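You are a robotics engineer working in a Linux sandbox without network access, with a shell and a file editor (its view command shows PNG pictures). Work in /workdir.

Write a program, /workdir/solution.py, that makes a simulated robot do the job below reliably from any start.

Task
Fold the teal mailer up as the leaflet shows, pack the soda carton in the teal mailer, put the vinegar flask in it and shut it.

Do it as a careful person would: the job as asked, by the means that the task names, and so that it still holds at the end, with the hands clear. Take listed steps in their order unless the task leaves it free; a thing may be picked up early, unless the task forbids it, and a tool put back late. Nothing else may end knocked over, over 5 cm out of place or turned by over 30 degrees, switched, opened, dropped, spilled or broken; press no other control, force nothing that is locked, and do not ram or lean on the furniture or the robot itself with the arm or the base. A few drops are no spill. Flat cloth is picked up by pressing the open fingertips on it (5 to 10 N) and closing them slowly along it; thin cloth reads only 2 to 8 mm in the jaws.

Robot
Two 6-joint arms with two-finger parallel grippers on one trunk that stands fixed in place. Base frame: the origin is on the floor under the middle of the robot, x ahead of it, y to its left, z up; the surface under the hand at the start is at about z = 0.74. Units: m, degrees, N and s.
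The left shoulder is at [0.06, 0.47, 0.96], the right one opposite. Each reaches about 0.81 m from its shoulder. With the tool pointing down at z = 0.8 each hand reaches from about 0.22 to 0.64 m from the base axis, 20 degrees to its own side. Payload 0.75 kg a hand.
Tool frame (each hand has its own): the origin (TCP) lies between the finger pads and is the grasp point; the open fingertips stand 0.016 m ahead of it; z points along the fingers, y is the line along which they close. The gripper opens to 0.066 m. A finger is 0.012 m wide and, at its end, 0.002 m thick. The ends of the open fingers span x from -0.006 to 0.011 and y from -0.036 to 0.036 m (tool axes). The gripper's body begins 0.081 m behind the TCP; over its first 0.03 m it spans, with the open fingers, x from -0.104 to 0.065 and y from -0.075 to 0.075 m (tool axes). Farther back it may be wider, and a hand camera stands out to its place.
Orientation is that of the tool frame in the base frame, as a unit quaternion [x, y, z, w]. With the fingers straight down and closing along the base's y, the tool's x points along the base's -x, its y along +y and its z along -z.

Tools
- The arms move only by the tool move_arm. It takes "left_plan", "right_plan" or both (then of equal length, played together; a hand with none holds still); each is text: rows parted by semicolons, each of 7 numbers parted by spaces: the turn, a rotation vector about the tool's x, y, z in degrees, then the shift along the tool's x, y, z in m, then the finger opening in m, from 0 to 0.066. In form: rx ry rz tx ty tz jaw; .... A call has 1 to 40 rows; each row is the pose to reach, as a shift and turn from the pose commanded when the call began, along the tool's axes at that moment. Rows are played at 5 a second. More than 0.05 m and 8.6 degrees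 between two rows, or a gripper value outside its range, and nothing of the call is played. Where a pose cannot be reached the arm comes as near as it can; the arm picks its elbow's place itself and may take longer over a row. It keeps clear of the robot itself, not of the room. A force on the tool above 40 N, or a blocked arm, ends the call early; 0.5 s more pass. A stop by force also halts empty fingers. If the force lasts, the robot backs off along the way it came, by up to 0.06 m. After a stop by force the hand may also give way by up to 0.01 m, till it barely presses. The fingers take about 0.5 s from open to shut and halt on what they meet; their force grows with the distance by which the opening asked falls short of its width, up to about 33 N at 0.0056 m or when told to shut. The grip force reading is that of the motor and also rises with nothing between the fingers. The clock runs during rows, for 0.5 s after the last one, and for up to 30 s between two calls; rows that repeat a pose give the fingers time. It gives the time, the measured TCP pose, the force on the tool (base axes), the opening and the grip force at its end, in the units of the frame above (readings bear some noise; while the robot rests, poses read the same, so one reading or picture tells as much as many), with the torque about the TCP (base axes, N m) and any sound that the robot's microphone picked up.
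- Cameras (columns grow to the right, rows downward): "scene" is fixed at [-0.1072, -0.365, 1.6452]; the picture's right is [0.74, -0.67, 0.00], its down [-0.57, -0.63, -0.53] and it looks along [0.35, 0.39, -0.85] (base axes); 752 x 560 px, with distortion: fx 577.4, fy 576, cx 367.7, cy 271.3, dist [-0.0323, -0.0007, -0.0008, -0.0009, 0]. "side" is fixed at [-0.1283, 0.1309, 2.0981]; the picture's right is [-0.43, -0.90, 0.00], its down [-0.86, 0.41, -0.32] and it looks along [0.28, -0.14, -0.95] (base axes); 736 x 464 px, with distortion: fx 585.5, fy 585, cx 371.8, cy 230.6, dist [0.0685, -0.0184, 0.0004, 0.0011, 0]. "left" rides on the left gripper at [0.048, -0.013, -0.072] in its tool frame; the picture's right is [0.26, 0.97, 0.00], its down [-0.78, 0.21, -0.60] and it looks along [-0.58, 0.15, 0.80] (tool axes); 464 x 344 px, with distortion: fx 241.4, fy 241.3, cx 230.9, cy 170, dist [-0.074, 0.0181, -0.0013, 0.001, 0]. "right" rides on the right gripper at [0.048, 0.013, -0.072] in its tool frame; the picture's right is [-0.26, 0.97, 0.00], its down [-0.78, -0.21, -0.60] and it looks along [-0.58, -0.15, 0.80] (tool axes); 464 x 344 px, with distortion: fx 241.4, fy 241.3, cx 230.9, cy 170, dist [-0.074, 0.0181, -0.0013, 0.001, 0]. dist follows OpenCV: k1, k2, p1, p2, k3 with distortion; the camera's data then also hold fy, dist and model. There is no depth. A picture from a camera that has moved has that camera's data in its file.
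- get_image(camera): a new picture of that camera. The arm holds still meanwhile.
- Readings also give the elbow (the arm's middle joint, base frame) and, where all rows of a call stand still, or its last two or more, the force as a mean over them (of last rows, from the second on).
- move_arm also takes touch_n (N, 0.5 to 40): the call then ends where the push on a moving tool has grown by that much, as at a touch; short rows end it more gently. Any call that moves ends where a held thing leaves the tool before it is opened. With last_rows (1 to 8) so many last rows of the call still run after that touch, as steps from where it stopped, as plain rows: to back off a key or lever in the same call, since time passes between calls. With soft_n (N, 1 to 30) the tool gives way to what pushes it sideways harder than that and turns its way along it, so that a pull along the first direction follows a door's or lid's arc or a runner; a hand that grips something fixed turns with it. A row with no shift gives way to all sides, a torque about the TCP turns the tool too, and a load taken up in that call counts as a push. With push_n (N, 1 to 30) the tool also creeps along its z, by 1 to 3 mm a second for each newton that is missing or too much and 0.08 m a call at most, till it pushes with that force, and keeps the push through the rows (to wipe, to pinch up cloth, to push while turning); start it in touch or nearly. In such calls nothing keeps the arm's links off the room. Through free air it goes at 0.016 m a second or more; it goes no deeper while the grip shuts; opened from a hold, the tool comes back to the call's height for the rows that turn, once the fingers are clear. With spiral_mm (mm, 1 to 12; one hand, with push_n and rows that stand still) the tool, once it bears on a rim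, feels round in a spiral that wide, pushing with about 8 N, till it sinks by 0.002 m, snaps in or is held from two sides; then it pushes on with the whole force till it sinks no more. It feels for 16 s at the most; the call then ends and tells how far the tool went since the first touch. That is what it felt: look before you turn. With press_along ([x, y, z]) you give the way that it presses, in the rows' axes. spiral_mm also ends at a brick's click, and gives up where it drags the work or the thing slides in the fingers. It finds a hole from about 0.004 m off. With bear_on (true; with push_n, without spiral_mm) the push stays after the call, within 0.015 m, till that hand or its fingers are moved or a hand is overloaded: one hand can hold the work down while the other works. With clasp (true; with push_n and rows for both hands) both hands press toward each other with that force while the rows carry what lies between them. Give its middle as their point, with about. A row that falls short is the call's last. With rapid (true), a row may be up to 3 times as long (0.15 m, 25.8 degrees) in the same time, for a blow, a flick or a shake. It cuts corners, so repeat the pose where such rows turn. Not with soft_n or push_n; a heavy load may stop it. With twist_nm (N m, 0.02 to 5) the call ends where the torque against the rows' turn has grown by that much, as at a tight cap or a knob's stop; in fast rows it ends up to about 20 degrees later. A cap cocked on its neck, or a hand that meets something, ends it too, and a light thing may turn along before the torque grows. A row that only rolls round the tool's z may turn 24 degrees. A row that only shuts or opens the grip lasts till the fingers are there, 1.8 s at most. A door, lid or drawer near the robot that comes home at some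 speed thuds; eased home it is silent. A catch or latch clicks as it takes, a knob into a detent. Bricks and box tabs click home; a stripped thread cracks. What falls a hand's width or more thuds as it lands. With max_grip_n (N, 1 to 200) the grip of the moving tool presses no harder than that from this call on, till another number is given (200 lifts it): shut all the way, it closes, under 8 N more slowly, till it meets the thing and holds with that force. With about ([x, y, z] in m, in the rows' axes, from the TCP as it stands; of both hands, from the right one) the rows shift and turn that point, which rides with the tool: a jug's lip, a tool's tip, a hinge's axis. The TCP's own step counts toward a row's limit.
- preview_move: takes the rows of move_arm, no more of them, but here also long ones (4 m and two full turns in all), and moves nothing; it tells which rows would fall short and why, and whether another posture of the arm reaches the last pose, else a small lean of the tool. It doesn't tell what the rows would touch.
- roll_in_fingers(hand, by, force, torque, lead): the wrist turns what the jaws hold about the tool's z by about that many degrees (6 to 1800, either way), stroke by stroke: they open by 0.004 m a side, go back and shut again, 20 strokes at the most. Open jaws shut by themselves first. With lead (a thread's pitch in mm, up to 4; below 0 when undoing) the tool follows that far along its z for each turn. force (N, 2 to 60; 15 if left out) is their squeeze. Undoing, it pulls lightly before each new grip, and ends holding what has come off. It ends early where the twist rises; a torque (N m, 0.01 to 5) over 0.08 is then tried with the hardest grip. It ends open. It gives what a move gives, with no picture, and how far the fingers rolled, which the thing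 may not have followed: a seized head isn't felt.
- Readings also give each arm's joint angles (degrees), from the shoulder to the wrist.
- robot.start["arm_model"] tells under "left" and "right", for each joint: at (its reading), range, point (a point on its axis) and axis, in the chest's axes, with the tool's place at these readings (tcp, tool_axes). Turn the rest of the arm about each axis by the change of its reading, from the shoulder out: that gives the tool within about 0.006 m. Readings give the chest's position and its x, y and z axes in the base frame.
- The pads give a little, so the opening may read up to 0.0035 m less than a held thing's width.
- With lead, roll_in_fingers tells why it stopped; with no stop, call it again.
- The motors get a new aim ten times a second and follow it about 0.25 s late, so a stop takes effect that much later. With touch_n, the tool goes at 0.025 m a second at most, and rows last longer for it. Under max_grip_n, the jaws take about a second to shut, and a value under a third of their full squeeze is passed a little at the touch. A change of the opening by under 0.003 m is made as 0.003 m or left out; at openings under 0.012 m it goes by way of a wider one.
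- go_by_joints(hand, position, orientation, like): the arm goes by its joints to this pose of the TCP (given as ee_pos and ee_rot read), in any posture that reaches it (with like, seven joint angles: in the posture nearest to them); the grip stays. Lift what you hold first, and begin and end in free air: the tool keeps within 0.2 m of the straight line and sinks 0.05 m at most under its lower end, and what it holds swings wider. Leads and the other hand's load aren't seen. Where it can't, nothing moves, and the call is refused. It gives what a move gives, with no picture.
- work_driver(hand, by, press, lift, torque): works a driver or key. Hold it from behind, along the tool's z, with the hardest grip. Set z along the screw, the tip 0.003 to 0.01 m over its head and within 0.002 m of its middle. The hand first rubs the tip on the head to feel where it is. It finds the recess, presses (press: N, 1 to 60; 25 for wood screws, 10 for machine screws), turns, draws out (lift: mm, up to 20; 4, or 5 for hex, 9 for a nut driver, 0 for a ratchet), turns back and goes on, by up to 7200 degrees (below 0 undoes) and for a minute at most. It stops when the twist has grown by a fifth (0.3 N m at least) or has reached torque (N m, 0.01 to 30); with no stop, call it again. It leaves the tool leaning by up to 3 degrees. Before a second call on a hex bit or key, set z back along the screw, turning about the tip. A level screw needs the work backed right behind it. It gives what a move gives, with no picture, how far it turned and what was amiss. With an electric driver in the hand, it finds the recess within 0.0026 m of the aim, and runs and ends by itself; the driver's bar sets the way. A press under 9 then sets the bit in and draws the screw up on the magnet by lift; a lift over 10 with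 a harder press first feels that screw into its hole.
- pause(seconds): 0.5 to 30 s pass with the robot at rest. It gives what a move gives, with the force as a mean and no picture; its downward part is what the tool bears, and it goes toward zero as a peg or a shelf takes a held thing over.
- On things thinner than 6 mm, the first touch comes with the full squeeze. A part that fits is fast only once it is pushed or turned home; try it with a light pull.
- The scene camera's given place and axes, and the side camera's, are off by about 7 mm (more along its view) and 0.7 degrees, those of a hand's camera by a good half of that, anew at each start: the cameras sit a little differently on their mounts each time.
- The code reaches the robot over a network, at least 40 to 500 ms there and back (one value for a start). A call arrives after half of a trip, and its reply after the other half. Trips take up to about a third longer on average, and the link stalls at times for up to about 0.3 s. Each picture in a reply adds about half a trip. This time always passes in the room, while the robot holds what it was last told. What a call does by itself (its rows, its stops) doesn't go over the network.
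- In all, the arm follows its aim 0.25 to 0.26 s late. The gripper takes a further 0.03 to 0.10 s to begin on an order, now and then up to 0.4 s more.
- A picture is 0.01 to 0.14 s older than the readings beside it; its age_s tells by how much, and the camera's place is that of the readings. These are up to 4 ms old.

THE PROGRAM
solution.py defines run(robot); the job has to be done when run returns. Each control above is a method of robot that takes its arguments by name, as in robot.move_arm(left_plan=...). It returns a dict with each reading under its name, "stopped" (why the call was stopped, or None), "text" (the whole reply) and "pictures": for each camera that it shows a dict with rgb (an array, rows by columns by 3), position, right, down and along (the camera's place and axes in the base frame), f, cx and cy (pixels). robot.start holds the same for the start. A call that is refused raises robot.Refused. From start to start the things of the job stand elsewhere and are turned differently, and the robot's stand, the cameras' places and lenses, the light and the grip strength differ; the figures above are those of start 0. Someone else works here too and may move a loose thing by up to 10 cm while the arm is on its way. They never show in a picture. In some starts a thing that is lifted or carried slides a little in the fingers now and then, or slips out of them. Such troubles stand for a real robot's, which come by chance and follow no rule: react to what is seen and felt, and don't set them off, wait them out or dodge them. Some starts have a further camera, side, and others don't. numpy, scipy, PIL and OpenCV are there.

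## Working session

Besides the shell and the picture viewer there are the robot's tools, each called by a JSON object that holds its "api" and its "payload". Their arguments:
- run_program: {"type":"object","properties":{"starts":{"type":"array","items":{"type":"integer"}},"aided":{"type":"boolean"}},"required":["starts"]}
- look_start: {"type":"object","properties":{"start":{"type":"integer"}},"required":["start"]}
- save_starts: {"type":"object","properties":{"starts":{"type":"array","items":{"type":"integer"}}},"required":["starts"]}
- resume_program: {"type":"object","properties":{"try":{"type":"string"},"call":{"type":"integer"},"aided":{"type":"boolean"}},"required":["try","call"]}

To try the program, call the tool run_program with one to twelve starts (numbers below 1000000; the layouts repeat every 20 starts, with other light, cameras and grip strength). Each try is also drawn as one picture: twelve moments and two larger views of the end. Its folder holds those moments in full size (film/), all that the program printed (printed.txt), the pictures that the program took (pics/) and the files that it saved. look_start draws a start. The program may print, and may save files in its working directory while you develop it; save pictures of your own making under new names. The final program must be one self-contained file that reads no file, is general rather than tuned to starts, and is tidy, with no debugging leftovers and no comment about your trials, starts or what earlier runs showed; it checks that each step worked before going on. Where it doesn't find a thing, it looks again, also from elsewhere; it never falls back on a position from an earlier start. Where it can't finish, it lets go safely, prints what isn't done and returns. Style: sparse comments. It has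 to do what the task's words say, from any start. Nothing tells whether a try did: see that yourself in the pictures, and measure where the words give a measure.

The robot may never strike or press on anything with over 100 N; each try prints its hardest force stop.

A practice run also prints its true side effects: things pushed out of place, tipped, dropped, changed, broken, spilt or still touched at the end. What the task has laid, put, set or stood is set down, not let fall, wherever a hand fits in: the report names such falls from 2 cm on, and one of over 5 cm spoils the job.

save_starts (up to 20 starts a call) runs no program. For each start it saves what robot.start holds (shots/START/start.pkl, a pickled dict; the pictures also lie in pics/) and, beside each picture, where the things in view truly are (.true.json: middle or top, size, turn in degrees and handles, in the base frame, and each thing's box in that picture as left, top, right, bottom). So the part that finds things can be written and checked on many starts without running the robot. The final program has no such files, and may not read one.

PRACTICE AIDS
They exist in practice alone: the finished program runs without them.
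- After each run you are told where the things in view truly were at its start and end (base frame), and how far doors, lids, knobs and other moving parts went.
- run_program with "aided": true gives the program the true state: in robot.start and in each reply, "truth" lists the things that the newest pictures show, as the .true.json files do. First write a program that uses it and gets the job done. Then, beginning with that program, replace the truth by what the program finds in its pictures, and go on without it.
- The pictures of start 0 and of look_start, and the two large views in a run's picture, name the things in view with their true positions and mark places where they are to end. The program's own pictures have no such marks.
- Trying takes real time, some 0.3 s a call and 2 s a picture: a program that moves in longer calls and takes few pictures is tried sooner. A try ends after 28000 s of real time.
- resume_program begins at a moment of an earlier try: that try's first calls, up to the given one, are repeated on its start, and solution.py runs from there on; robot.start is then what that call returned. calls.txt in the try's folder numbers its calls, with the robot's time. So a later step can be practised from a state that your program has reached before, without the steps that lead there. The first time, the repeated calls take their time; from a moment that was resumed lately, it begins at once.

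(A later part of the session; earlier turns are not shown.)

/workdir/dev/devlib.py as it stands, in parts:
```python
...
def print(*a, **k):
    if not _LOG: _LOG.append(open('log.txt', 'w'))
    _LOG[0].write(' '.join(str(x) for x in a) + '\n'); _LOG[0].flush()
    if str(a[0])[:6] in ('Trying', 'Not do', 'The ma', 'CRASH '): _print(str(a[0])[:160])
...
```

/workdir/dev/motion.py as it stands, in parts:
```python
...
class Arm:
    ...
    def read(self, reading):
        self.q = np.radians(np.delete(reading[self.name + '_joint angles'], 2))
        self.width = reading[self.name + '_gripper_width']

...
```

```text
truly, at the end (base frame, m): teal mailer middle [0.359, 0.001, 0.75], turned -91.0 degrees; soda carton middle [0.365, 0.033, 0.767], turned -1.0 degrees; teal mailer inside top [0.363, 0.001, 0.752], turned -91.0 degrees; vinegar flask middle [0.363, -0.034, 0.764], turned -2.0 degrees; teal mailer left wall top middle [0.361, 0.091, 0.81], turned to 82.5 degrees (shut 90.0, open 0.0); teal mailer right wall top middle [0.357, -0.089, 0.81], turned to 80.5 degrees (shut 90.0, open 0.0); teal mailer left outer wall middle [0.361, 0.094, 0.78], turned to 89.6 degrees (shut 90.0, open 0.0); teal mailer left front ear middle [0.329, 0.092, 0.779], turned to 89.5 degrees (shut 90.0, open 0.0); teal mailer right outer wall middle [0.357, -0.093, 0.78], turned to 89.6 degrees (shut 90.0, open 0.0); teal mailer left inner wall middle [0.361, 0.087, 0.781], turned to 96.7 degrees (shut 90.0, open 0.0); teal mailer left lid wing middle [0.361, 0.082, 0.786], turned to 92.8 degrees (shut 90.0, open 0.0); teal mailer right front ear middle [0.325, -0.088, 0.779], turned to 89.5 degrees (shut 90.0, open 0.0); teal mailer right inner wall middle [0.357, -0.085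, 0.782], turned to 98.7 degrees (shut 90.0, open 0.0); teal mailer right lid wing middle [0.357, -0.08, 0.786], turned to 93.4 degrees (shut 90.0, open 0.0); teal mailer left back ear middle [0.392, 0.09, 0.778], turned to 89.5 degrees (shut 90.0, open 0.0); teal mailer right back ear middle [0.388, -0.09, 0.778], turned to 89.5 degrees (shut 90.0, open 0.0)
truly, parts that move: teal mailer right outer wall turns from 90 (shut) to 0 (open) degrees: 0 at the start, -0.5 to 90.5 on the way, 89.6 at the end; teal mailer right wall top turns from 90 (shut) to 0 (open) degrees: -0 at the start, -0.2 to 98 on the way, 80.5 at the end; teal mailer right inner wall turns from 90 (shut) to 0 (open) degrees: -0 at the start, -0 to 110 on the way, 98.7 at the end; teal mailer right front ear turns from 90 (shut) to 0 (open) degrees: -0 at the start, -23.1 to 172 on the way, 89.5 at the end; teal mailer right back ear turns from 90 (shut) to 0 (open) degrees: 0 at the start, 0 to 170.3 on the way, 89.5 at the end; teal mailer left inner wall turns from 90 (shut) to 0 (open) degrees: -0 at the start, -0 to 109.7 on the way, 96.7 at the end; teal mailer left wall top turns from 90 (shut) to 0 (open) degrees: -0 at the start, -0.2 to 95.8 on the way, 82.5 at the end; teal mailer left outer wall turns from 90 (shut) to 0 (open) degrees: 0 at the start, -2.8 to 90.5 on the way, 89.6 at the end
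The mailer is folded, packed and shut.

start 713: the program ran to its end; ended at 979 s after 417 calls; force stops 0; side effects: none; picture: runs/062_start713/film.png
truly, at the start (base frame, m): teal mailer middle [0.342, 0.03, 0.75], turned -90.0 degrees; soda carton middle [0.287, 0.312, 0.764], turned -122.0 degrees; teal mailer inside top [0.346, 0.03, 0.752], turned -90.0 degrees; vinegar flask middle [0.345, -0.336, 0.761], turned -177.0 degrees; teal mailer right inner wall middle [0.342, -0.158, 0.75], turned to -0.0 degrees (shut 90.0, open 0.0); teal mailer left outer wall middle [0.342, 0.153, 0.75], turned to 0.0 degrees (shut 90.0, open 0.0); teal mailer right wall top middle [0.342, -0.126, 0.75], turned to -0.0 degrees (shut 90.0, open 0.0); teal mailer left wall top middle [0.342, 0.186, 0.75], turned to -0.0 degrees (shut 90.0, open 0.0); teal mailer left front ear middle [0.257, 0.145, 0.75], turned to -0.0 degrees (shut 90.0, open 0.0); teal mailer right outer wall middle [0.342, -0.093, 0.75], turned to 0.0 degrees (shut 90.0, open 0.0); teal mailer right back ear middle [0.427, -0.085, 0.75], turned to 0.0 degrees (shut 90.0, open 0.0); teal mailer left inner wall middle [0.342, 0.218, 0.75], turned to -0.0 degrees (shut 90.0, open 0.0); teal mailer left back ear middle [0.427, 0.145, 0.75], turned to 0.0 degrees (shut 90.0, open 0.0); teal mailer front wall middle [0.256, 0.03, 0.75], turned to 0.0 degrees (shut 90.0, open 0.0); teal mailer back wall middle [0.428, 0.03, 0.75], turned to -0.0 degrees (shut 90.0, open 0.0); cleaning kit board middle [0.42, 0.03, 0.744], turned -90.0 degrees
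truly, at the end (base frame, m): teal mailer middle [0.361, 0.001, 0.75], turned -91.0 degrees; soda carton middle [0.368, 0.032, 0.767], turned 179.0 degrees; teal mailer inside top [0.365, 0.001, 0.752], turned -91.0 degrees; vinegar flask middle [0.367, -0.036, 0.764], turned 179.0 degrees; teal mailer left wall top middle [0.362, 0.091, 0.81], turned to 81.3 degrees (shut 90.0, open 0.0); teal mailer right wall top middle [0.36, -0.09, 0.81], turned to 80.5 degrees (shut 90.0, open 0.0); teal mailer left outer wall middle [0.362, 0.094, 0.78], turned to 89.6 degrees (shut 90.0, open 0.0); teal mailer left front ear middle [0.33, 0.091, 0.779], turned to 89.5 degrees (shut 90.0, open 0.0); teal mailer left inner wall middle [0.362, 0.087, 0.782], turned to 97.9 degrees (shut 90.0, open 0.0); teal mailer left lid wing middle [0.362, 0.081, 0.786], turned to 93.2 degrees (shut 90.0, open 0.0); teal mailer right outer wall middle [0.36, -0.093, 0.78], turned to 89.6 degrees (shut 90.0, open 0.0); teal mailer right front ear middle [0.328, -0.089, 0.779], turned to 89.5 degrees (shut 90.0, open 0.0); teal mailer right inner wall middle [0.36, -0.086, 0.782], turned to 98.7 degrees (shut 90.0, open 0.0); teal mailer right lid wing middle [0.361, -0.08, 0.786], turned to 94.2 degrees (shut 90.0, open 0.0); teal mailer left back ear middle [0.393, 0.09, 0.778], turned to 89.5 degrees (shut 90.0, open 0.0); teal mailer right back ear middle [0.391, -0.09, 0.778], turned to 89.5 degrees (shut 90.0, open 0.0)
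truly, parts that move: teal mailer right inner wall turns from 90 (shut) to 0 (open) degrees: -0 at the start, -0 to 108.8 on the way, 98.7 at the end; teal mailer left outer wall turns from 90 (shut) to 0 (open) degrees: 0 at the start, -1.8 to 90.2 on the way, 89.6 at the end; teal mailer right wall top turns from 90 (shut) to 0 (open) degrees: -0 at the start, -0.2 to 98.2 on the way, 80.5 at the end; teal mailer left wall top turns from 90 (shut) to 0 (open) degrees: -0 at the start, -0.2 to 97.2 on the way, 81.3 at the end; teal mailer left front ear turns from 90 (shut) to 0 (open) degrees: -0 at the start, -21.3 to 172 on the way, 89.5 at the end; teal mailer right outer wall turns from 90 (shut) to 0 (open) degrees: 0 at the start, -3.4 to 90.4 on the way, 89.6 at the end; teal mailer right back ear turns from 90 (shut) to 0 (open) degrees: 0 at the start, 0 to 169.8 on the way, 89.5 at the end; teal mailer left inner wall turns from 90 (shut) to 0 (open) degrees: -0 at the start, -0 to 109.4 on the way, 97.9 at the end
The mailer is folded, packed and shut.

start 814: the program ran to its end; ended at 984 s after 391 calls; force stops 0; side effects: none; picture: runs/062_start814/film.png
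truly, at the start (base frame, m): teal mailer middle [0.337, -0.011, 0.75], turned -90.0 degrees; soda carton middle [0.356, 0.32, 0.764], turned -136.0 degrees; teal mailer inside top [0.341, -0.011, 0.752], turned -90.0 degrees; vinegar flask middle [0.418, -0.371, 0.761], turned 95.0 degrees; teal mailer left wall top middle [0.337, 0.145, 0.75], turned to -0.0 degrees (shut 90.0, open 0.0); teal mailer right wall top middle [0.337, -0.167, 0.75], turned to -0.0 degrees (shut 90.0, open 0.0); teal mailer left inner wall middle [0.337, 0.177, 0.75], turned to -0.0 degrees (shut 90.0, open 0.0); teal mailer right outer wall middle [0.337, -0.134, 0.75], turned to 0.0 degrees (shut 90.0, open 0.0); teal mailer left outer wall middle [0.337, 0.112, 0.75], turned to -0.0 degrees (shut 90.0, open 0.0); teal mailer right inner wall middle [0.337, -0.199, 0.75], turned to -0.0 degrees (shut 90.0, open 0.0); teal mailer right front ear middle [0.252, -0.126, 0.75], turned to -0.0 degrees (shut 90.0, open 0.0); teal mailer left front ear middle [0.252, 0.104, 0.75], turned to -0.0 degrees (shut 90.0, open 0.0); teal mailer left back ear middle [0.422, 0.104, 0.75], turned to -0.0 degrees (shut 90.0, open 0.0); teal mailer right back ear middle [0.422, -0.126, 0.75], turned to 0.0 degrees (shut 90.0, open 0.0); teal mailer front wall middle [0.251, -0.011, 0.75], turned to 0.0 degrees (shut 90.0, open 0.0); teal mailer back wall middle [0.423, -0.011, 0.75], turned to -0.0 degrees (shut 90.0, open 0.0)
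truly, at the end (base frame, m): teal mailer middle [0.355, 0.0, 0.75], turned -91.0 degrees; soda carton middle [0.362, 0.032, 0.767], turned 180.0 degrees; teal mailer inside top [0.359, 0.0, 0.752], turned -91.0 degrees; vinegar flask middle [0.361, -0.034, 0.764], turned 179.0 degrees; teal mailer left wall top middle [0.357, 0.09, 0.81], turned to 82.0 degrees (shut 90.0, open 0.0); teal mailer right wall top middle [0.353, -0.09, 0.81], turned to 86.2 degrees (shut 90.0, open 0.0); teal mailer left outer wall middle [0.357, 0.094, 0.78], turned to 89.6 degrees (shut 90.0, open 0.0); teal mailer right outer wall middle [0.353, -0.093, 0.78], turned to 89.5 degrees (shut 90.0, open 0.0); teal mailer left front ear middle [0.325, 0.091, 0.779], turned to 89.5 degrees (shut 90.0, open 0.0); teal mailer left inner wall middle [0.357, 0.087, 0.781], turned to 97.3 degrees (shut 90.0, open 0.0); teal mailer right front ear middle [0.321, -0.089, 0.779], turned to 89.5 degrees (shut 90.0, open 0.0); teal mailer left lid wing middle [0.357, 0.081, 0.786], turned to 93.5 degrees (shut 90.0, open 0.0); teal mailer right inner wall middle [0.353, -0.086, 0.781], turned to 93.1 degrees (shut 90.0, open 0.0); teal mailer right lid wing middle [0.354, -0.08, 0.786], turned to 93.8 degrees (shut 90.0, open 0.0); teal mailer left back ear middle [0.388, 0.09, 0.778], turned to 89.5 degrees (shut 90.0, open 0.0); teal mailer lid middle [0.355, 0.0, 0.807], turned to 91.3 degrees (shut 90.0, open 0.0)
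truly, parts that move: teal mailer left wall top turns from 90 (shut) to 0 (open) degrees: -0 at the start, -0.2 to 95.1 on the way, 82 at the end; teal mailer right wall top turns from 90 (shut) to 0 (open) degrees: -0 at the start, -0.2 to 98 on the way, 86.2 at the end; teal mailer left inner wall turns from 90 (shut) to 0 (open) degrees: -0 at the start, -0 to 109.9 on the way, 97.3 at the end; teal mailer right outer wall turns from 90 (shut) to 0 (open) degrees: 0 at the start, -2.6 to 90.4 on the way, 89.5 at the end; teal mailer left outer wall turns from 90 (shut) to 0 (open) degrees: -0 at the start, -3.1 to 90.3 on the way, 89.6 at the end; teal mailer right inner wall turns from 90 (shut) to 0 (open) degrees: -0 at the start, -0 to 110.1 on the way, 93.1 at the end; teal mailer right front ear turns from 90 (shut) to 0 (open) degrees: -0 at the start, -21 to 172 on the way, 89.5 at the end; teal mailer left front ear turns from 90 (shut) to 0 (open) degrees: -0 at the start, -21 to 172 on the way, 89.5 at the end
The mailer is folded, packed and shut.

start 916: the program ran to its end; ended at 979 s after 402 calls; force stops 0; side effects: none; picture: runs/062_start916/film.png
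truly, at the start (base frame, m): teal mailer middle [0.34, -0.028, 0.75], turned -90.0 degrees; soda carton middle [0.389, 0.356, 0.764], turned -154.0 degrees; teal mailer inside top [0.344, -0.028, 0.752], turned -90.0 degrees; vinegar flask middle [0.458, -0.372, 0.761], turned -87.0 degrees; teal mailer left inner wall middle [0.339, 0.16, 0.75], turned to -0.0 degrees (shut 90.0, open 0.0); teal mailer left wall top middle [0.339, 0.128, 0.75], turned to -0.0 degrees (shut 90.0, open 0.0); teal mailer left outer wall middle [0.34, 0.095, 0.75], turned to 0.0 degrees (shut 90.0, open 0.0); teal mailer right wall top middle [0.341, -0.184, 0.75], turned to -0.0 degrees (shut 90.0, open 0.0); teal mailer right inner wall middle [0.341, -0.216, 0.75], turned to -0.0 degrees (shut 90.0, open 0.0); teal mailer right outer wall middle [0.341, -0.151, 0.75], turned to 0.0 degrees (shut 90.0, open 0.0); teal mailer left front ear middle [0.255, 0.087, 0.75], turned to -0.0 degrees (shut 90.0, open 0.0); teal mailer right back ear middle [0.425, -0.143, 0.75], turned to 0.0 degrees (shut 90.0, open 0.0); teal mailer left back ear middle [0.424, 0.087, 0.75], turned to 0.0 degrees (shut 90.0, open 0.0); teal mailer right front ear middle [0.256, -0.143, 0.75], turned to -0.0 degrees (shut 90.0, open 0.0); teal mailer right lid wing middle [0.512, -0.131, 0.75], turned to 0.0 degrees (shut 90.0, open 0.0); teal mailer back wall middle [0.426, -0.028, 0.75], turned to -0.0 degrees (shut 90.0, open 0.0)
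truly, at the end (base frame, m): teal mailer middle [0.361, -0.003, 0.75], turned -90.0 degrees; soda carton middle [0.368, 0.029, 0.767], turned 179.0 degrees; teal mailer inside top [0.365, -0.003, 0.752], turned -90.0 degrees; vinegar flask middle [0.364, -0.038, 0.764], turned -1.0 degrees; teal mailer left wall top middle [0.361, 0.088, 0.81], turned to 81.5 degrees (shut 90.0, open 0.0); teal mailer right wall top middle [0.361, -0.093, 0.81], turned to 81.7 degrees (shut 90.0, open 0.0); teal mailer left outer wall middle [0.361, 0.091, 0.78], turned to 89.6 degrees (shut 90.0, open 0.0); teal mailer left front ear middle [0.33, 0.088, 0.779], turned to 89.5 degrees (shut 90.0, open 0.0); teal mailer right outer wall middle [0.361, -0.096, 0.78], turned to 89.6 degrees (shut 90.0, open 0.0); teal mailer left inner wall middle [0.361, 0.084, 0.782], turned to 97.8 degrees (shut 90.0, open 0.0); teal mailer left lid wing middle [0.362, 0.078, 0.786], turned to 92.9 degrees (shut 90.0, open 0.0); teal mailer right front ear middle [0.329, -0.093, 0.779], turned to 89.5 degrees (shut 90.0, open 0.0); teal mailer right inner wall middle [0.361, -0.089, 0.781], turned to 97.6 degrees (shut 90.0, open 0.0); teal mailer right lid wing middle [0.362, -0.083, 0.786], turned to 93.6 degrees (shut 90.0, open 0.0); teal mailer left back ear middle [0.392, 0.087, 0.778], turned to 89.5 degrees (shut 90.0, open 0.0); teal mailer right back ear middle [0.392, -0.093, 0.778], turned to 89.5 degrees (shut 90.0, open 0.0)
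truly, parts that move: teal mailer left inner wall turns from 90 (shut) to 0 (open) degrees: -0 at the start, -0 to 109.6 on the way, 97.8 at the end; teal mailer left wall top turns from 90 (shut) to 0 (open) degrees: -0 at the start, -0.2 to 97.1 on the way, 81.5 at the end; teal mailer left outer wall turns from 90 (shut) to 0 (open) degrees: 0 at the start, -2.6 to 90.4 on the way, 89.6 at the end; teal mailer right wall top turns from 90 (shut) to 0 (open) degrees: -0 at the start, -0.2 to 98.7 on the way, 81.7 at the end; teal mailer right inner wall turns from 90 (shut) to 0 (open) degrees: -0 at the start, -0 to 109.1 on the way, 97.6 at the end; teal mailer right outer wall turns from 90 (shut) to 0 (open) degrees: 0 at the start, -0.8 to 90.4 on the way, 89.6 at the end; teal mailer left front ear turns from 90 (shut) to 0 (open) degrees: -0 at the start, -23.3 to 171.1 on the way, 89.5 at the end; teal mailer right back ear turns from 90 (shut) to 0 (open) degrees: 0 at the start, 0 to 167.6 on the way, 89.5 at the end
The mailer is folded, packed and shut.

start 1019: the program ran to its end; ended at 966 s after 413 calls; force stops 0; side effects: none; picture: runs/062_start1019/film.png
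truly, at the start (base frame, m): teal mailer middle [0.342, 0.08, 0.75], turned -90.0 degrees; soda carton middle [0.349, 0.401, 0.764], turned 73.0 degrees; teal mailer inside top [0.346, 0.08, 0.752], turned -90.0 degrees; vinegar flask middle [0.29, -0.263, 0.761], turned 104.0 degrees; teal mailer right wall top middle [0.342, -0.076, 0.75], turned to -0.0 degrees (shut 90.0, open 0.0); teal mailer right outer wall middle [0.342, -0.043, 0.75], turned to 0.0 degrees (shut 90.0, open 0.0); teal mailer right inner wall middle [0.342, -0.108, 0.75], turned to -0.0 degrees (shut 90.0, open 0.0); teal mailer right back ear middle [0.427, -0.035, 0.75], turned to 0.0 degrees (shut 90.0, open 0.0); teal mailer right front ear middle [0.257, -0.035, 0.75], turned to -0.0 degrees (shut 90.0, open 0.0); teal mailer back wall middle [0.428, 0.08, 0.75], turned to -0.0 degrees (shut 90.0, open 0.0); teal mailer right lid wing middle [0.513, -0.024, 0.75], turned to 0.0 degrees (shut 90.0, open 0.0); cleaning kit board middle [0.42, 0.08, 0.744], turned -90.0 degrees; teal mailer front wall middle [0.256, 0.08, 0.75], turned to 0.0 degrees (shut 90.0, open 0.0); teal mailer left wall top middle [0.342, 0.236, 0.75], turned to -0.0 degrees (shut 90.0, open 0.0); teal mailer lid middle [0.513, 0.08, 0.75], turned to -0.0 degrees (shut 90.0, open 0.0); teal mailer left inner wall middle [0.342, 0.268, 0.75], turned to -0.0 degrees (shut 90.0, open 0.0)
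truly, at the end (base frame, m): teal mailer middle [0.362, 0.0, 0.75], turned -89.0 degrees; soda carton middle [0.368, 0.032, 0.767], turned 1.0 degrees; teal mailer inside top [0.366, 0.0, 0.752], turned -89.0 degrees; vinegar flask middle [0.367, -0.036, 0.764], turned -179.0 degrees; teal mailer left wall top middle [0.36, 0.091, 0.81], turned to 82.0 degrees (shut 90.0, open 0.0); teal mailer right wall top middle [0.363, -0.09, 0.81], turned to 81.8 degrees (shut 90.0, open 0.0); teal mailer left outer wall middle [0.36, 0.094, 0.78], turned to 89.6 degrees (shut 90.0, open 0.0); teal mailer left front ear middle [0.328, 0.09, 0.779], turned to 89.5 degrees (shut 90.0, open 0.0); teal mailer right outer wall middle [0.364, -0.093, 0.78], turned to 89.6 degrees (shut 90.0, open 0.0); teal mailer left inner wall middle [0.36, 0.087, 0.781], turned to 97.2 degrees (shut 90.0, open 0.0); teal mailer left lid wing middle [0.36, 0.081, 0.786], turned to 92.8 degrees (shut 90.0, open 0.0); teal mailer right front ear middle [0.332, -0.09, 0.779], turned to 89.5 degrees (shut 90.0, open 0.0); teal mailer right inner wall middle [0.363, -0.086, 0.781], turned to 97.5 degrees (shut 90.0, open 0.0); teal mailer right lid wing middle [0.364, -0.08, 0.786], turned to 93.3 degrees (shut 90.0, open 0.0); teal mailer left back ear middle [0.391, 0.091, 0.778], turned to 89.5 degrees (shut 90.0, open 0.0); teal mailer right back ear middle [0.394, -0.089, 0.778], turned to 89.5 degrees (shut 90.0, open 0.0)
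truly, parts that move: teal mailer right wall top turns from 90 (shut) to 0 (open) degrees: -0 at the start, -0.2 to 98.2 on the way, 81.8 at the end; teal mailer right outer wall turns from 90 (shut) to 0 (open) degrees: 0 at the start, -1 to 90.4 on the way, 89.6 at the end; teal mailer right inner wall turns from 90 (shut) to 0 (open) degrees: -0 at the start, -0 to 109.8 on the way, 97.5 at the end; teal mailer right back ear turns from 90 (shut) to 0 (open) degrees: 0 at the start, 0 to 164 on the way, 89.5 at the end; teal mailer right front ear turns from 90 (shut) to 0 (open) degrees: -0 at the start, -19.7 to 172 on the way, 89.5 at the end; teal mailer back wall turns from 90 (shut) to 0 (open) degrees: -0 at the start, -0 to 92.4 on the way, 91.2 at the end; teal mailer right lid wing turns from 90 (shut) to 0 (open) degrees: 0 at the start, 0 to 172 on the way, 93.3 at the end; teal mailer front wall turns from 90 (shut) to 0 (open) degrees: 0 at the start, 0 to 143.4 on the way, 89.2 at the end
The mailer is folded, packed and shut.
```

```bash
cd /workdir; ls runs | tail -15; cmp solution.py runs/062_start100/solution.py && echo same; mkdir -p keep/062 && cp solution.py keep/062/; ls runs/062_start305 runs/062_start305/film; cat runs/062_start305/printed.txt; echo ----; cat runs/062_start408/printed.txt
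```

```text
061_start47
061_start50
061_start51
061_start55
061_start57
062_start100
062_start1019
062_start201
062_start305
062_start408
062_start509
062_start612
062_start713
062_start814
062_start916
same
runs/062_start305:
calls.txt
film
film.png
pics
printed.txt
solution.py

runs/062_start305/film:
00_0s.png
01_36s.png
02_88s.png
03_127s.png
04_196s.png
05_277s.png
06_389s.png
07_547s.png
08_759s.png
09_887s.png
10_1044s.png
11_1168s.png
Trying to pack the soda carton: a move ended early: stopped in row 10 (left hand): the force on the tool changed by as much as was asked; the commanded pose now lies on the row's line, as far along as the tool got.
The mailer is folded, packed and shut.
----
Trying to shut the mailer: the lid does not stay shut.
The mailer is folded, packed and shut.
```

```bash
cd /workdir; cat dev/pm.py; sed -n 300,350p runs/062_start305/calls.txt | cut -c1-200
```

```text
"""python3 dev/pm.py RUNDIR cam FROM TO [cols scale] -> /tmp/a.png"""
import sys,glob,cv2,numpy as np
R,cam,a,b=sys.argv[1:5]; cols=int(sys.argv[5]) if len(sys.argv)>5 else 6; k=float(sys.argv[6]) if len(sys.argv)>6 else .55
ims=[]
for f in sorted(glob.glob(f'/workdir/runs/{R}/pics/*_{cam}.png')):
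    n=int(f.split('/')[-1][:3])
    if int(a)<=n<=int(b):
        im=np.ascontiguousarray(cv2.resize(cv2.imread(f),(int(464*k),int(344*k)),interpolation=cv2.INTER_AREA)[::-1,::-1]); cv2.putText(im,str(n),(3,14),0,.5,(0,0,255),1); ims.append(im)
while len(ims)%cols: ims.append(ims[0]*0)
cv2.imwrite('/tmp/a.png',np.vstack([np.hstack(ims[i:i+cols]) for i in range(0,len(ims),cols)]))
300 822.0 s get_image
301 822.5 s get_image
302 827.5 s move_arm
303 835.4 s move_arm
304 835.8 s get_image
305 838.1 s move_arm
306 841.0 s move_arm
307 842.5 s move_arm
308 844.1 s move_arm
309 845.6 s move_arm
310 847.3 s move_arm
311 852.0 s move_arm
312 852.4 s get_image
313 852.9 s get_image
314 859.2 s move_arm
315 859.5 s get_image
316 860.0 s get_image
317 865.1 s move_arm
318 873.0 s move_arm
319 873.4 s get_image
320 875.6 s move_arm
321 879.0 s move_arm
322 880.9 s move_arm
323 882.2 s move_arm
324 884.1 s move_arm
325 886.8 s move_arm
326 887.1 s get_image
327 891.6 s move_arm
328 893.3 s move_arm
329 893.7 s get_image
330 895.7 s move_arm
331 896.1 s get_image
332 897.6 s move_arm
333 901.6 s move_arm
334 902.9 s move_arm
335 905.0 s move_arm
336 909.9 s move_arm
337 910.2 s get_image
338 910.8 s get_image
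339 916.4 s move_arm
340 916.8 s get_image
341 922.6 s move_arm
342 922.9 s get_image
343 923.5 s get_image
344 929.5 s move_arm
345 929.9 s get_image
346 930.5 s get_image
347 936.2 s move_arm
348 944.9 s move_arm
349 945.3 s get_image
350 947.8 s move_arm
```

```bash
cd /workdir; python3 - <<'E'
import glob,cv2,numpy as np
ims=[]
for s in [100,201,305,408,509,612,713,814,916,1019]:
    f=sorted(glob.glob(f'runs/062_start{s}/film/*.png'))[-1]
    im=cv2.imread(f); print(f,im.shape)
    im=cv2.resize(im,(480,int(480*im.shape[0]/im.shape[1])),interpolation=cv2.INTER_AREA)
    im=cv2.resize(im,(480,360))
    cv2.putText(im,str(s),(5,20),0,.7,(0,0,255),2); ims.append(im)
while len(ims)%4: ims.append(ims[0]*0)
cv2.imwrite('/tmp/ends.png',np.vstack([np.hstack(ims[i:i+4]) for i in range(0,len(ims),4)]))
E
ls runs/062_start305/pics | awk -F_ '$1>=299 && $1<=322' | grep png; ls runs/062_start408/pics | awk -F_ '$1>=350' | grep png | tr '\n' ' '
```

```text
runs/062_start100/film/11_1028s.png (400, 640, 3)
runs/062_start201/film/11_966s.png (400, 640, 3)
runs/062_start305/film/11_1168s.png (400, 640, 3)
runs/062_start408/film/11_1011s.png (400, 640, 3)
runs/062_start509/film/11_1075s.png (400, 640, 3)
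runs/062_start612/film/11_1019s.png (400, 640, 3)
runs/062_start713/film/11_979s.png (400, 640, 3)
runs/062_start814/film/11_984s.png (400, 640, 3)
runs/062_start916/film/11_979s.png (400, 640, 3)
runs/062_start1019/film/11_966s.png (400, 640, 3)
301_left.png
302_right.png
304_left.png
305_right.png
313_right.png
350_right.png 353_right.png 360_left.png 363_left.png 366_right.png 372_left.png 373_right.png 375_right.png 377_left.png 378_right.png 384_left.png 394_left.png 395_right.png 397_left.png 398_right.png 404_right.png 413_left.png 414_right.png 416_left.png 417_right.png 421_left.png 441_left.png 442_right.png 449_left.png 450_right.png 457_left.png 469_left.png 470_right.png 
```

View /tmp/ends.png

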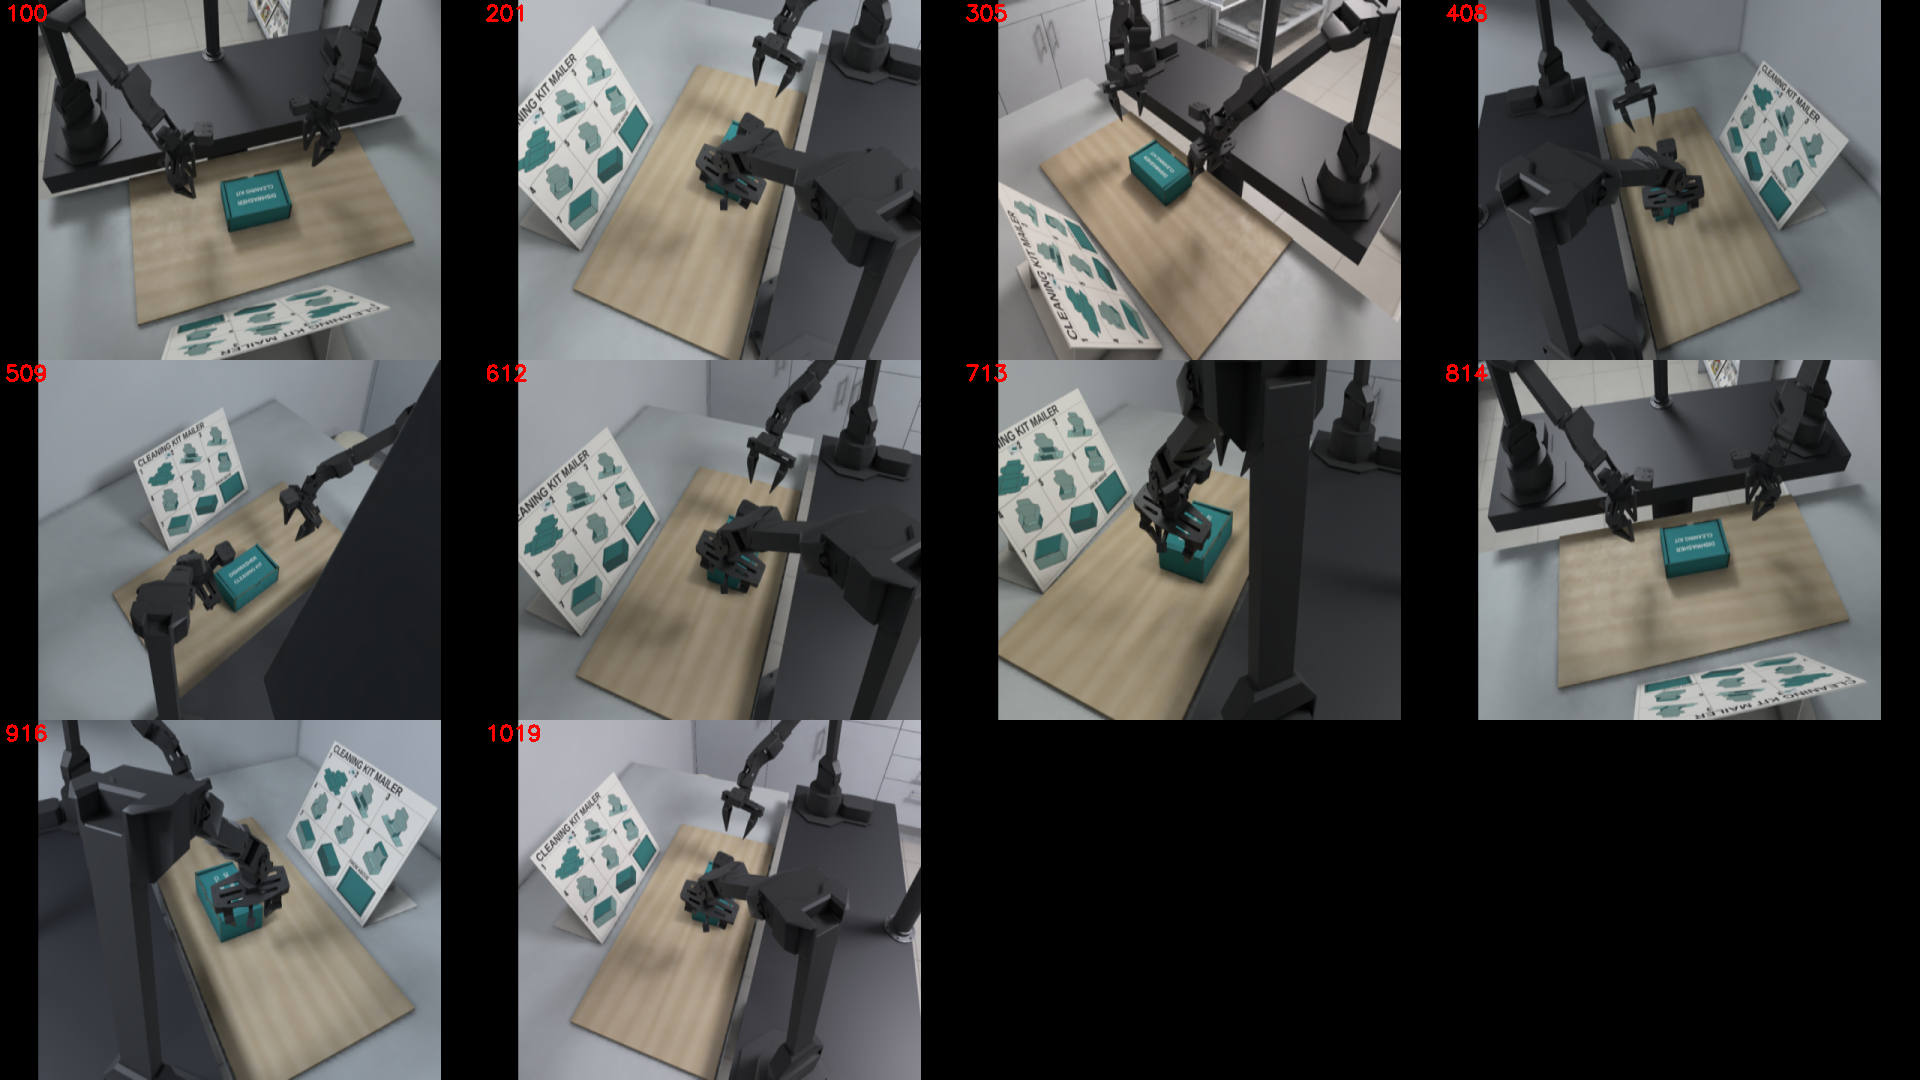

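```bash
cd /workdir; python3 - <<'E'
import glob,cv2,numpy as np
ims=[]
for s in [100,201,305,408,509,612,713,814,916,1019]:
  for c in ('left','right'):
    f=sorted(glob.glob(f'runs/062_start{s}/pics/*_{c}.png'))[-1]
    im=np.ascontiguousarray(cv2.resize(cv2.imread(f),(348,258),interpolation=cv2.INTER_AREA)[::-1,::-1])
    n=len(open(f'runs/062_start{s}/calls.txt').read().strip().split('\n'))
    cv2.putText(im,f"{s} {f.split('/')[-1][:-4]} /{n}",(5,20),0,.6,(0,0,255),2); ims.append(im)
cv2.imwrite('/tmp/ends2.png',np.vstack([np.hstack(ims[i:i+4]) for i in range(0,len(ims),4)]))
E
ls runs/062_start305/pics | awk -F_ '$1>=299' | grep png | tr '\n' ' '; echo; sed -n 350,400p runs/062_start305/calls.txt | tr '\n' ';'; python3 dev/pm.py 062_start408 left 384 470 4 0.8; cp /tmp/a.png /tmp/b408.png; python3 dev/pm.py 062_start305 left 335 400 4 0.8; cp /tmp/a.png /tmp/b305.png
```

```text
301_left.png 302_right.png 304_left.png 305_right.png 313_right.png 324_left.png 325_right.png 332_right.png 346_left.png 347_right.png 349_left.png 350_right.png 353_left.png 362_left.png 363_right.png 365_left.png 366_right.png 369_left.png 376_right.png 380_right.png 382_left.png 388_left.png 389_right.png 391_left.png 393_left.png 394_right.png 396_left.png 397_right.png 401_right.png 408_left.png 411_left.png 413_right.png 419_left.png 420_right.png 423_right.png 425_left.png 426_right.png 432_left.png 440_left.png 441_right.png 444_left.png 445_right.png 451_right.png 459_left.png 460_right.png 462_left.png 463_right.png 468_left.png 488_left.png 489_right.png 
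350 947.8 s move_arm;351 951.3 s move_arm;352 953.6 s move_arm;353 954.8 s move_arm;354 956.7 s move_arm;355 959.4 s move_arm;356 959.8 s get_image;357 963.6 s move_arm;358 965.4 s move_arm;359 965.7 s get_image;360 967.8 s move_arm;361 968.2 s get_image;362 969.8 s move_arm;363 973.9 s move_arm;364 975.2 s move_arm;365 977.3 s move_arm;366 982.8 s move_arm;367 983.2 s get_image;368 983.7 s get_image;369 990.0 s move_arm;370 990.4 s get_image;371 997.0 s move_arm;372 997.4 s get_image;373 998.0 s get_image;374 1001.5 s move_arm;375 1003.3 s move_arm;376 1004.6 s move_arm;377 1006.1 s move_arm;378 1008.0 s move_arm;379 1008.3 s get_image;380 1017.1 s move_arm;381 1021.3 s move_arm;382 1024.4 s move_arm;383 1026.9 s move_arm;384 1028.8 s move_arm;385 1030.2 s move_arm;386 1039.2 s move_arm;387 1039.5 s get_image;388 1040.1 s get_image;389 1043.7 s move_arm;390 1044.1 s get_image;391 1044.6 s get_image;392 1048.1 s move_arm;393 1050.0 s move_arm;394 1051.3 s move_arm;395 1052.5 s move_arm;396 1054.4 s move_arm;397 1054.8 s get_image;398 1063.5 s move_arm;399 1067.7 s move_arm;400 1070.8 s move_arm;
```

View /tmp/ends2.png

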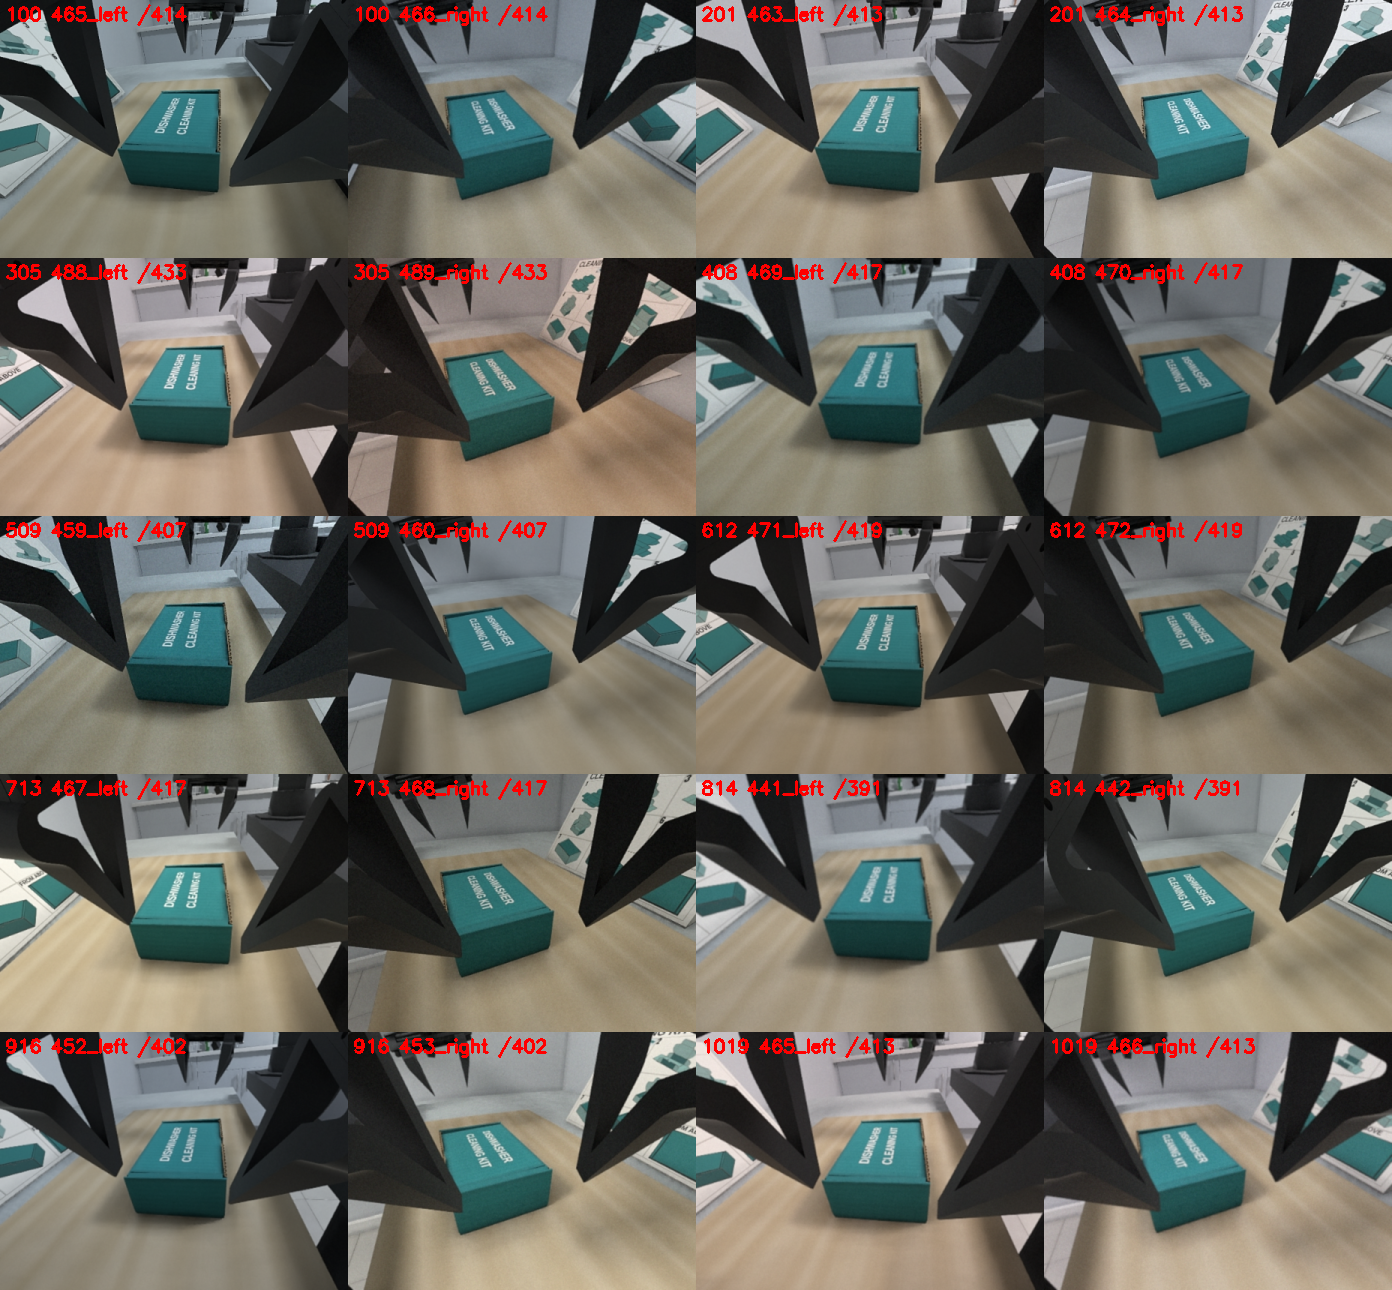

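View /tmp/b408.png

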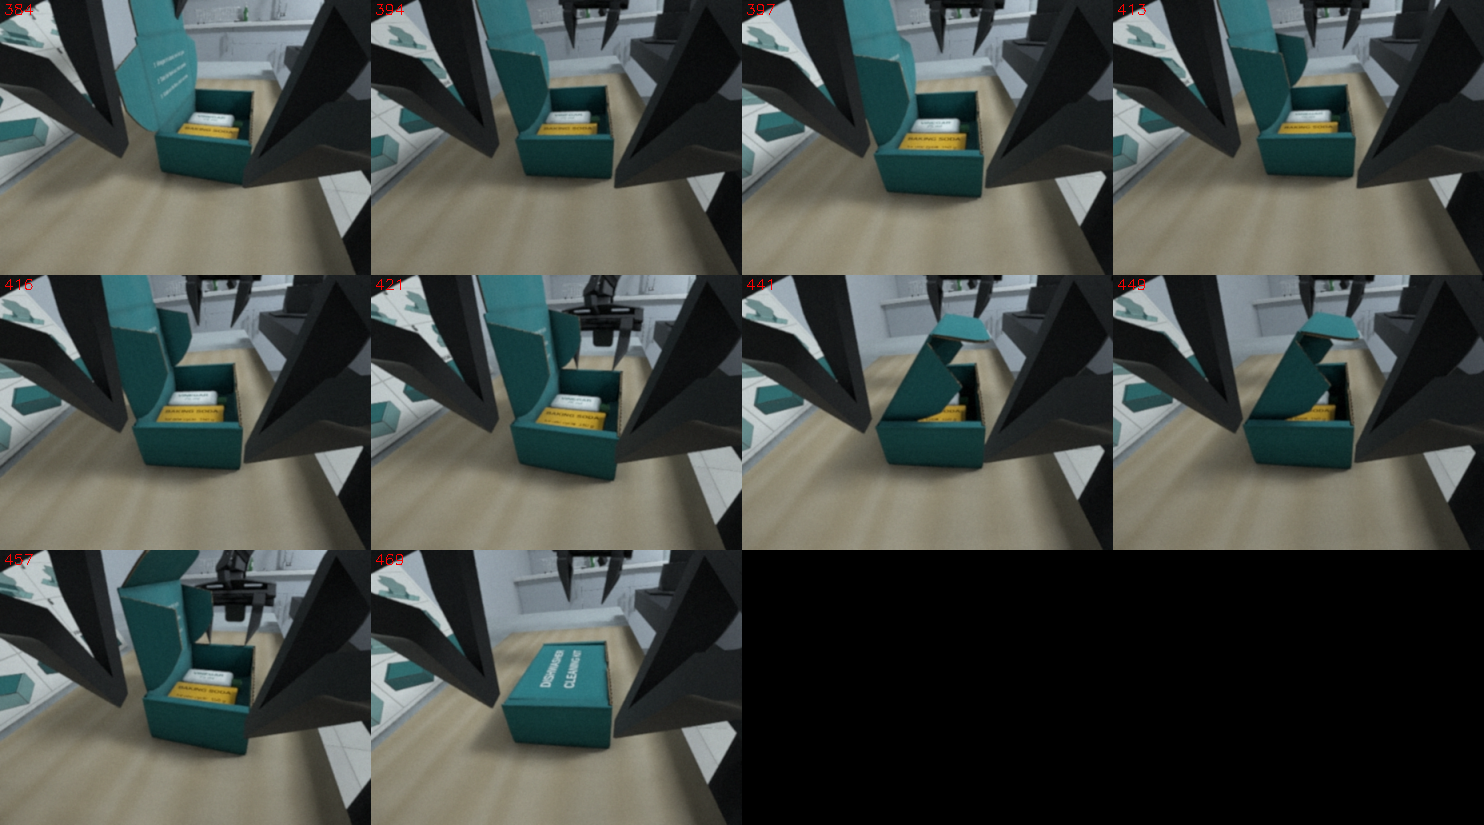

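View /tmp/b305.png

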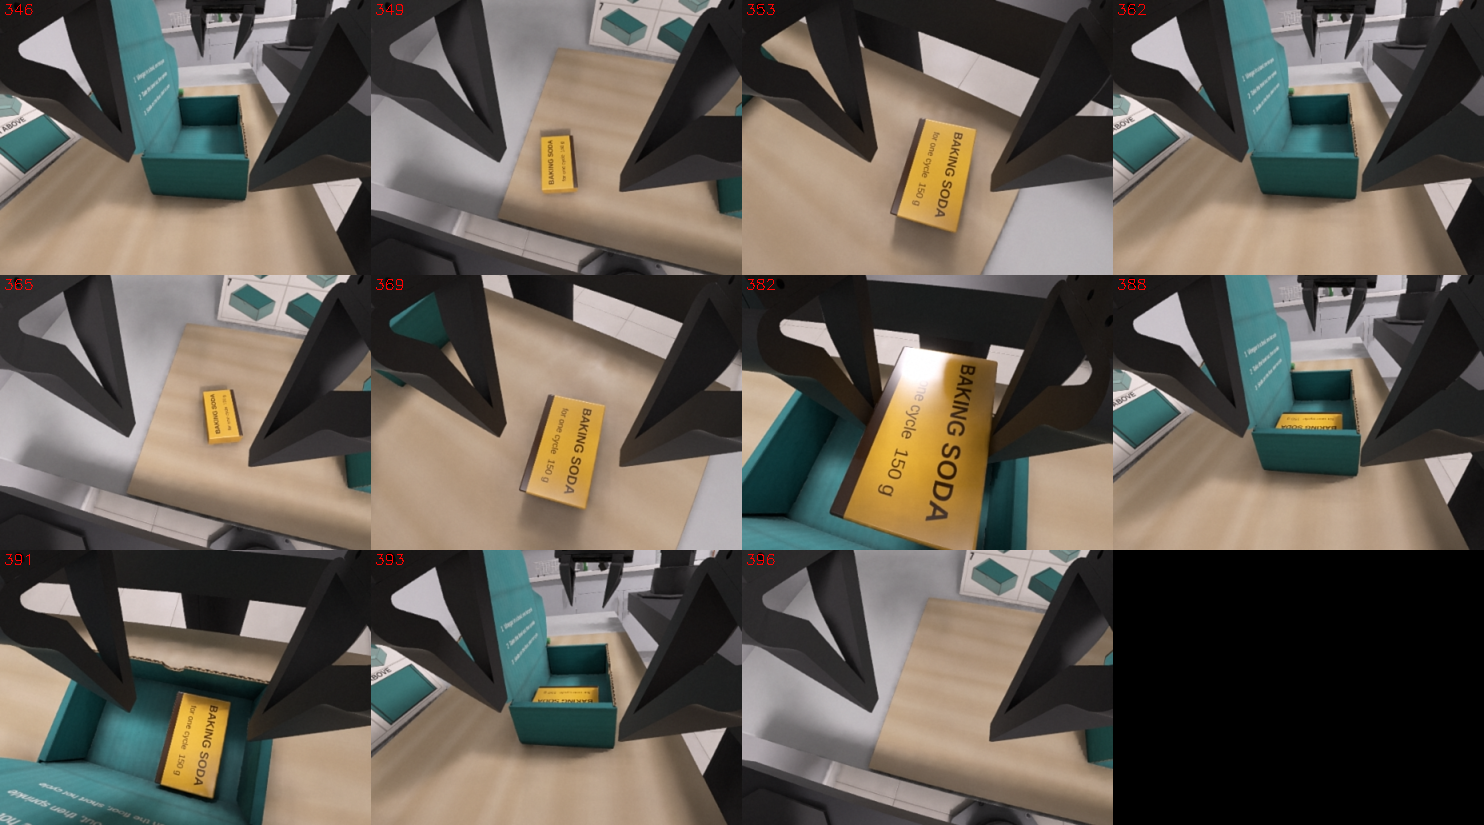

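```bash
cd /workdir; for d in runs/062_start*; do cmp solution.py $d/solution.py && echo "$d same: $(tail -1 $d/printed.txt)"; done; python3 -c "import ast;ast.parse(open('solution.py').read());print('parses')"
```

```text
runs/062_start100 same: The mailer is folded, packed and shut.
runs/062_start1019 same: The mailer is folded, packed and shut.
runs/062_start201 same: The mailer is folded, packed and shut.
runs/062_start305 same: The mailer is folded, packed and shut.
runs/062_start408 same: The mailer is folded, packed and shut.
runs/062_start509 same: The mailer is folded, packed and shut.
runs/062_start612 same: The mailer is folded, packed and shut.
runs/062_start713 same: The mailer is folded, packed and shut.
runs/062_start814 same: The mailer is folded, packed and shut.
runs/062_start916 same: The mailer is folded, packed and shut.
parses
```

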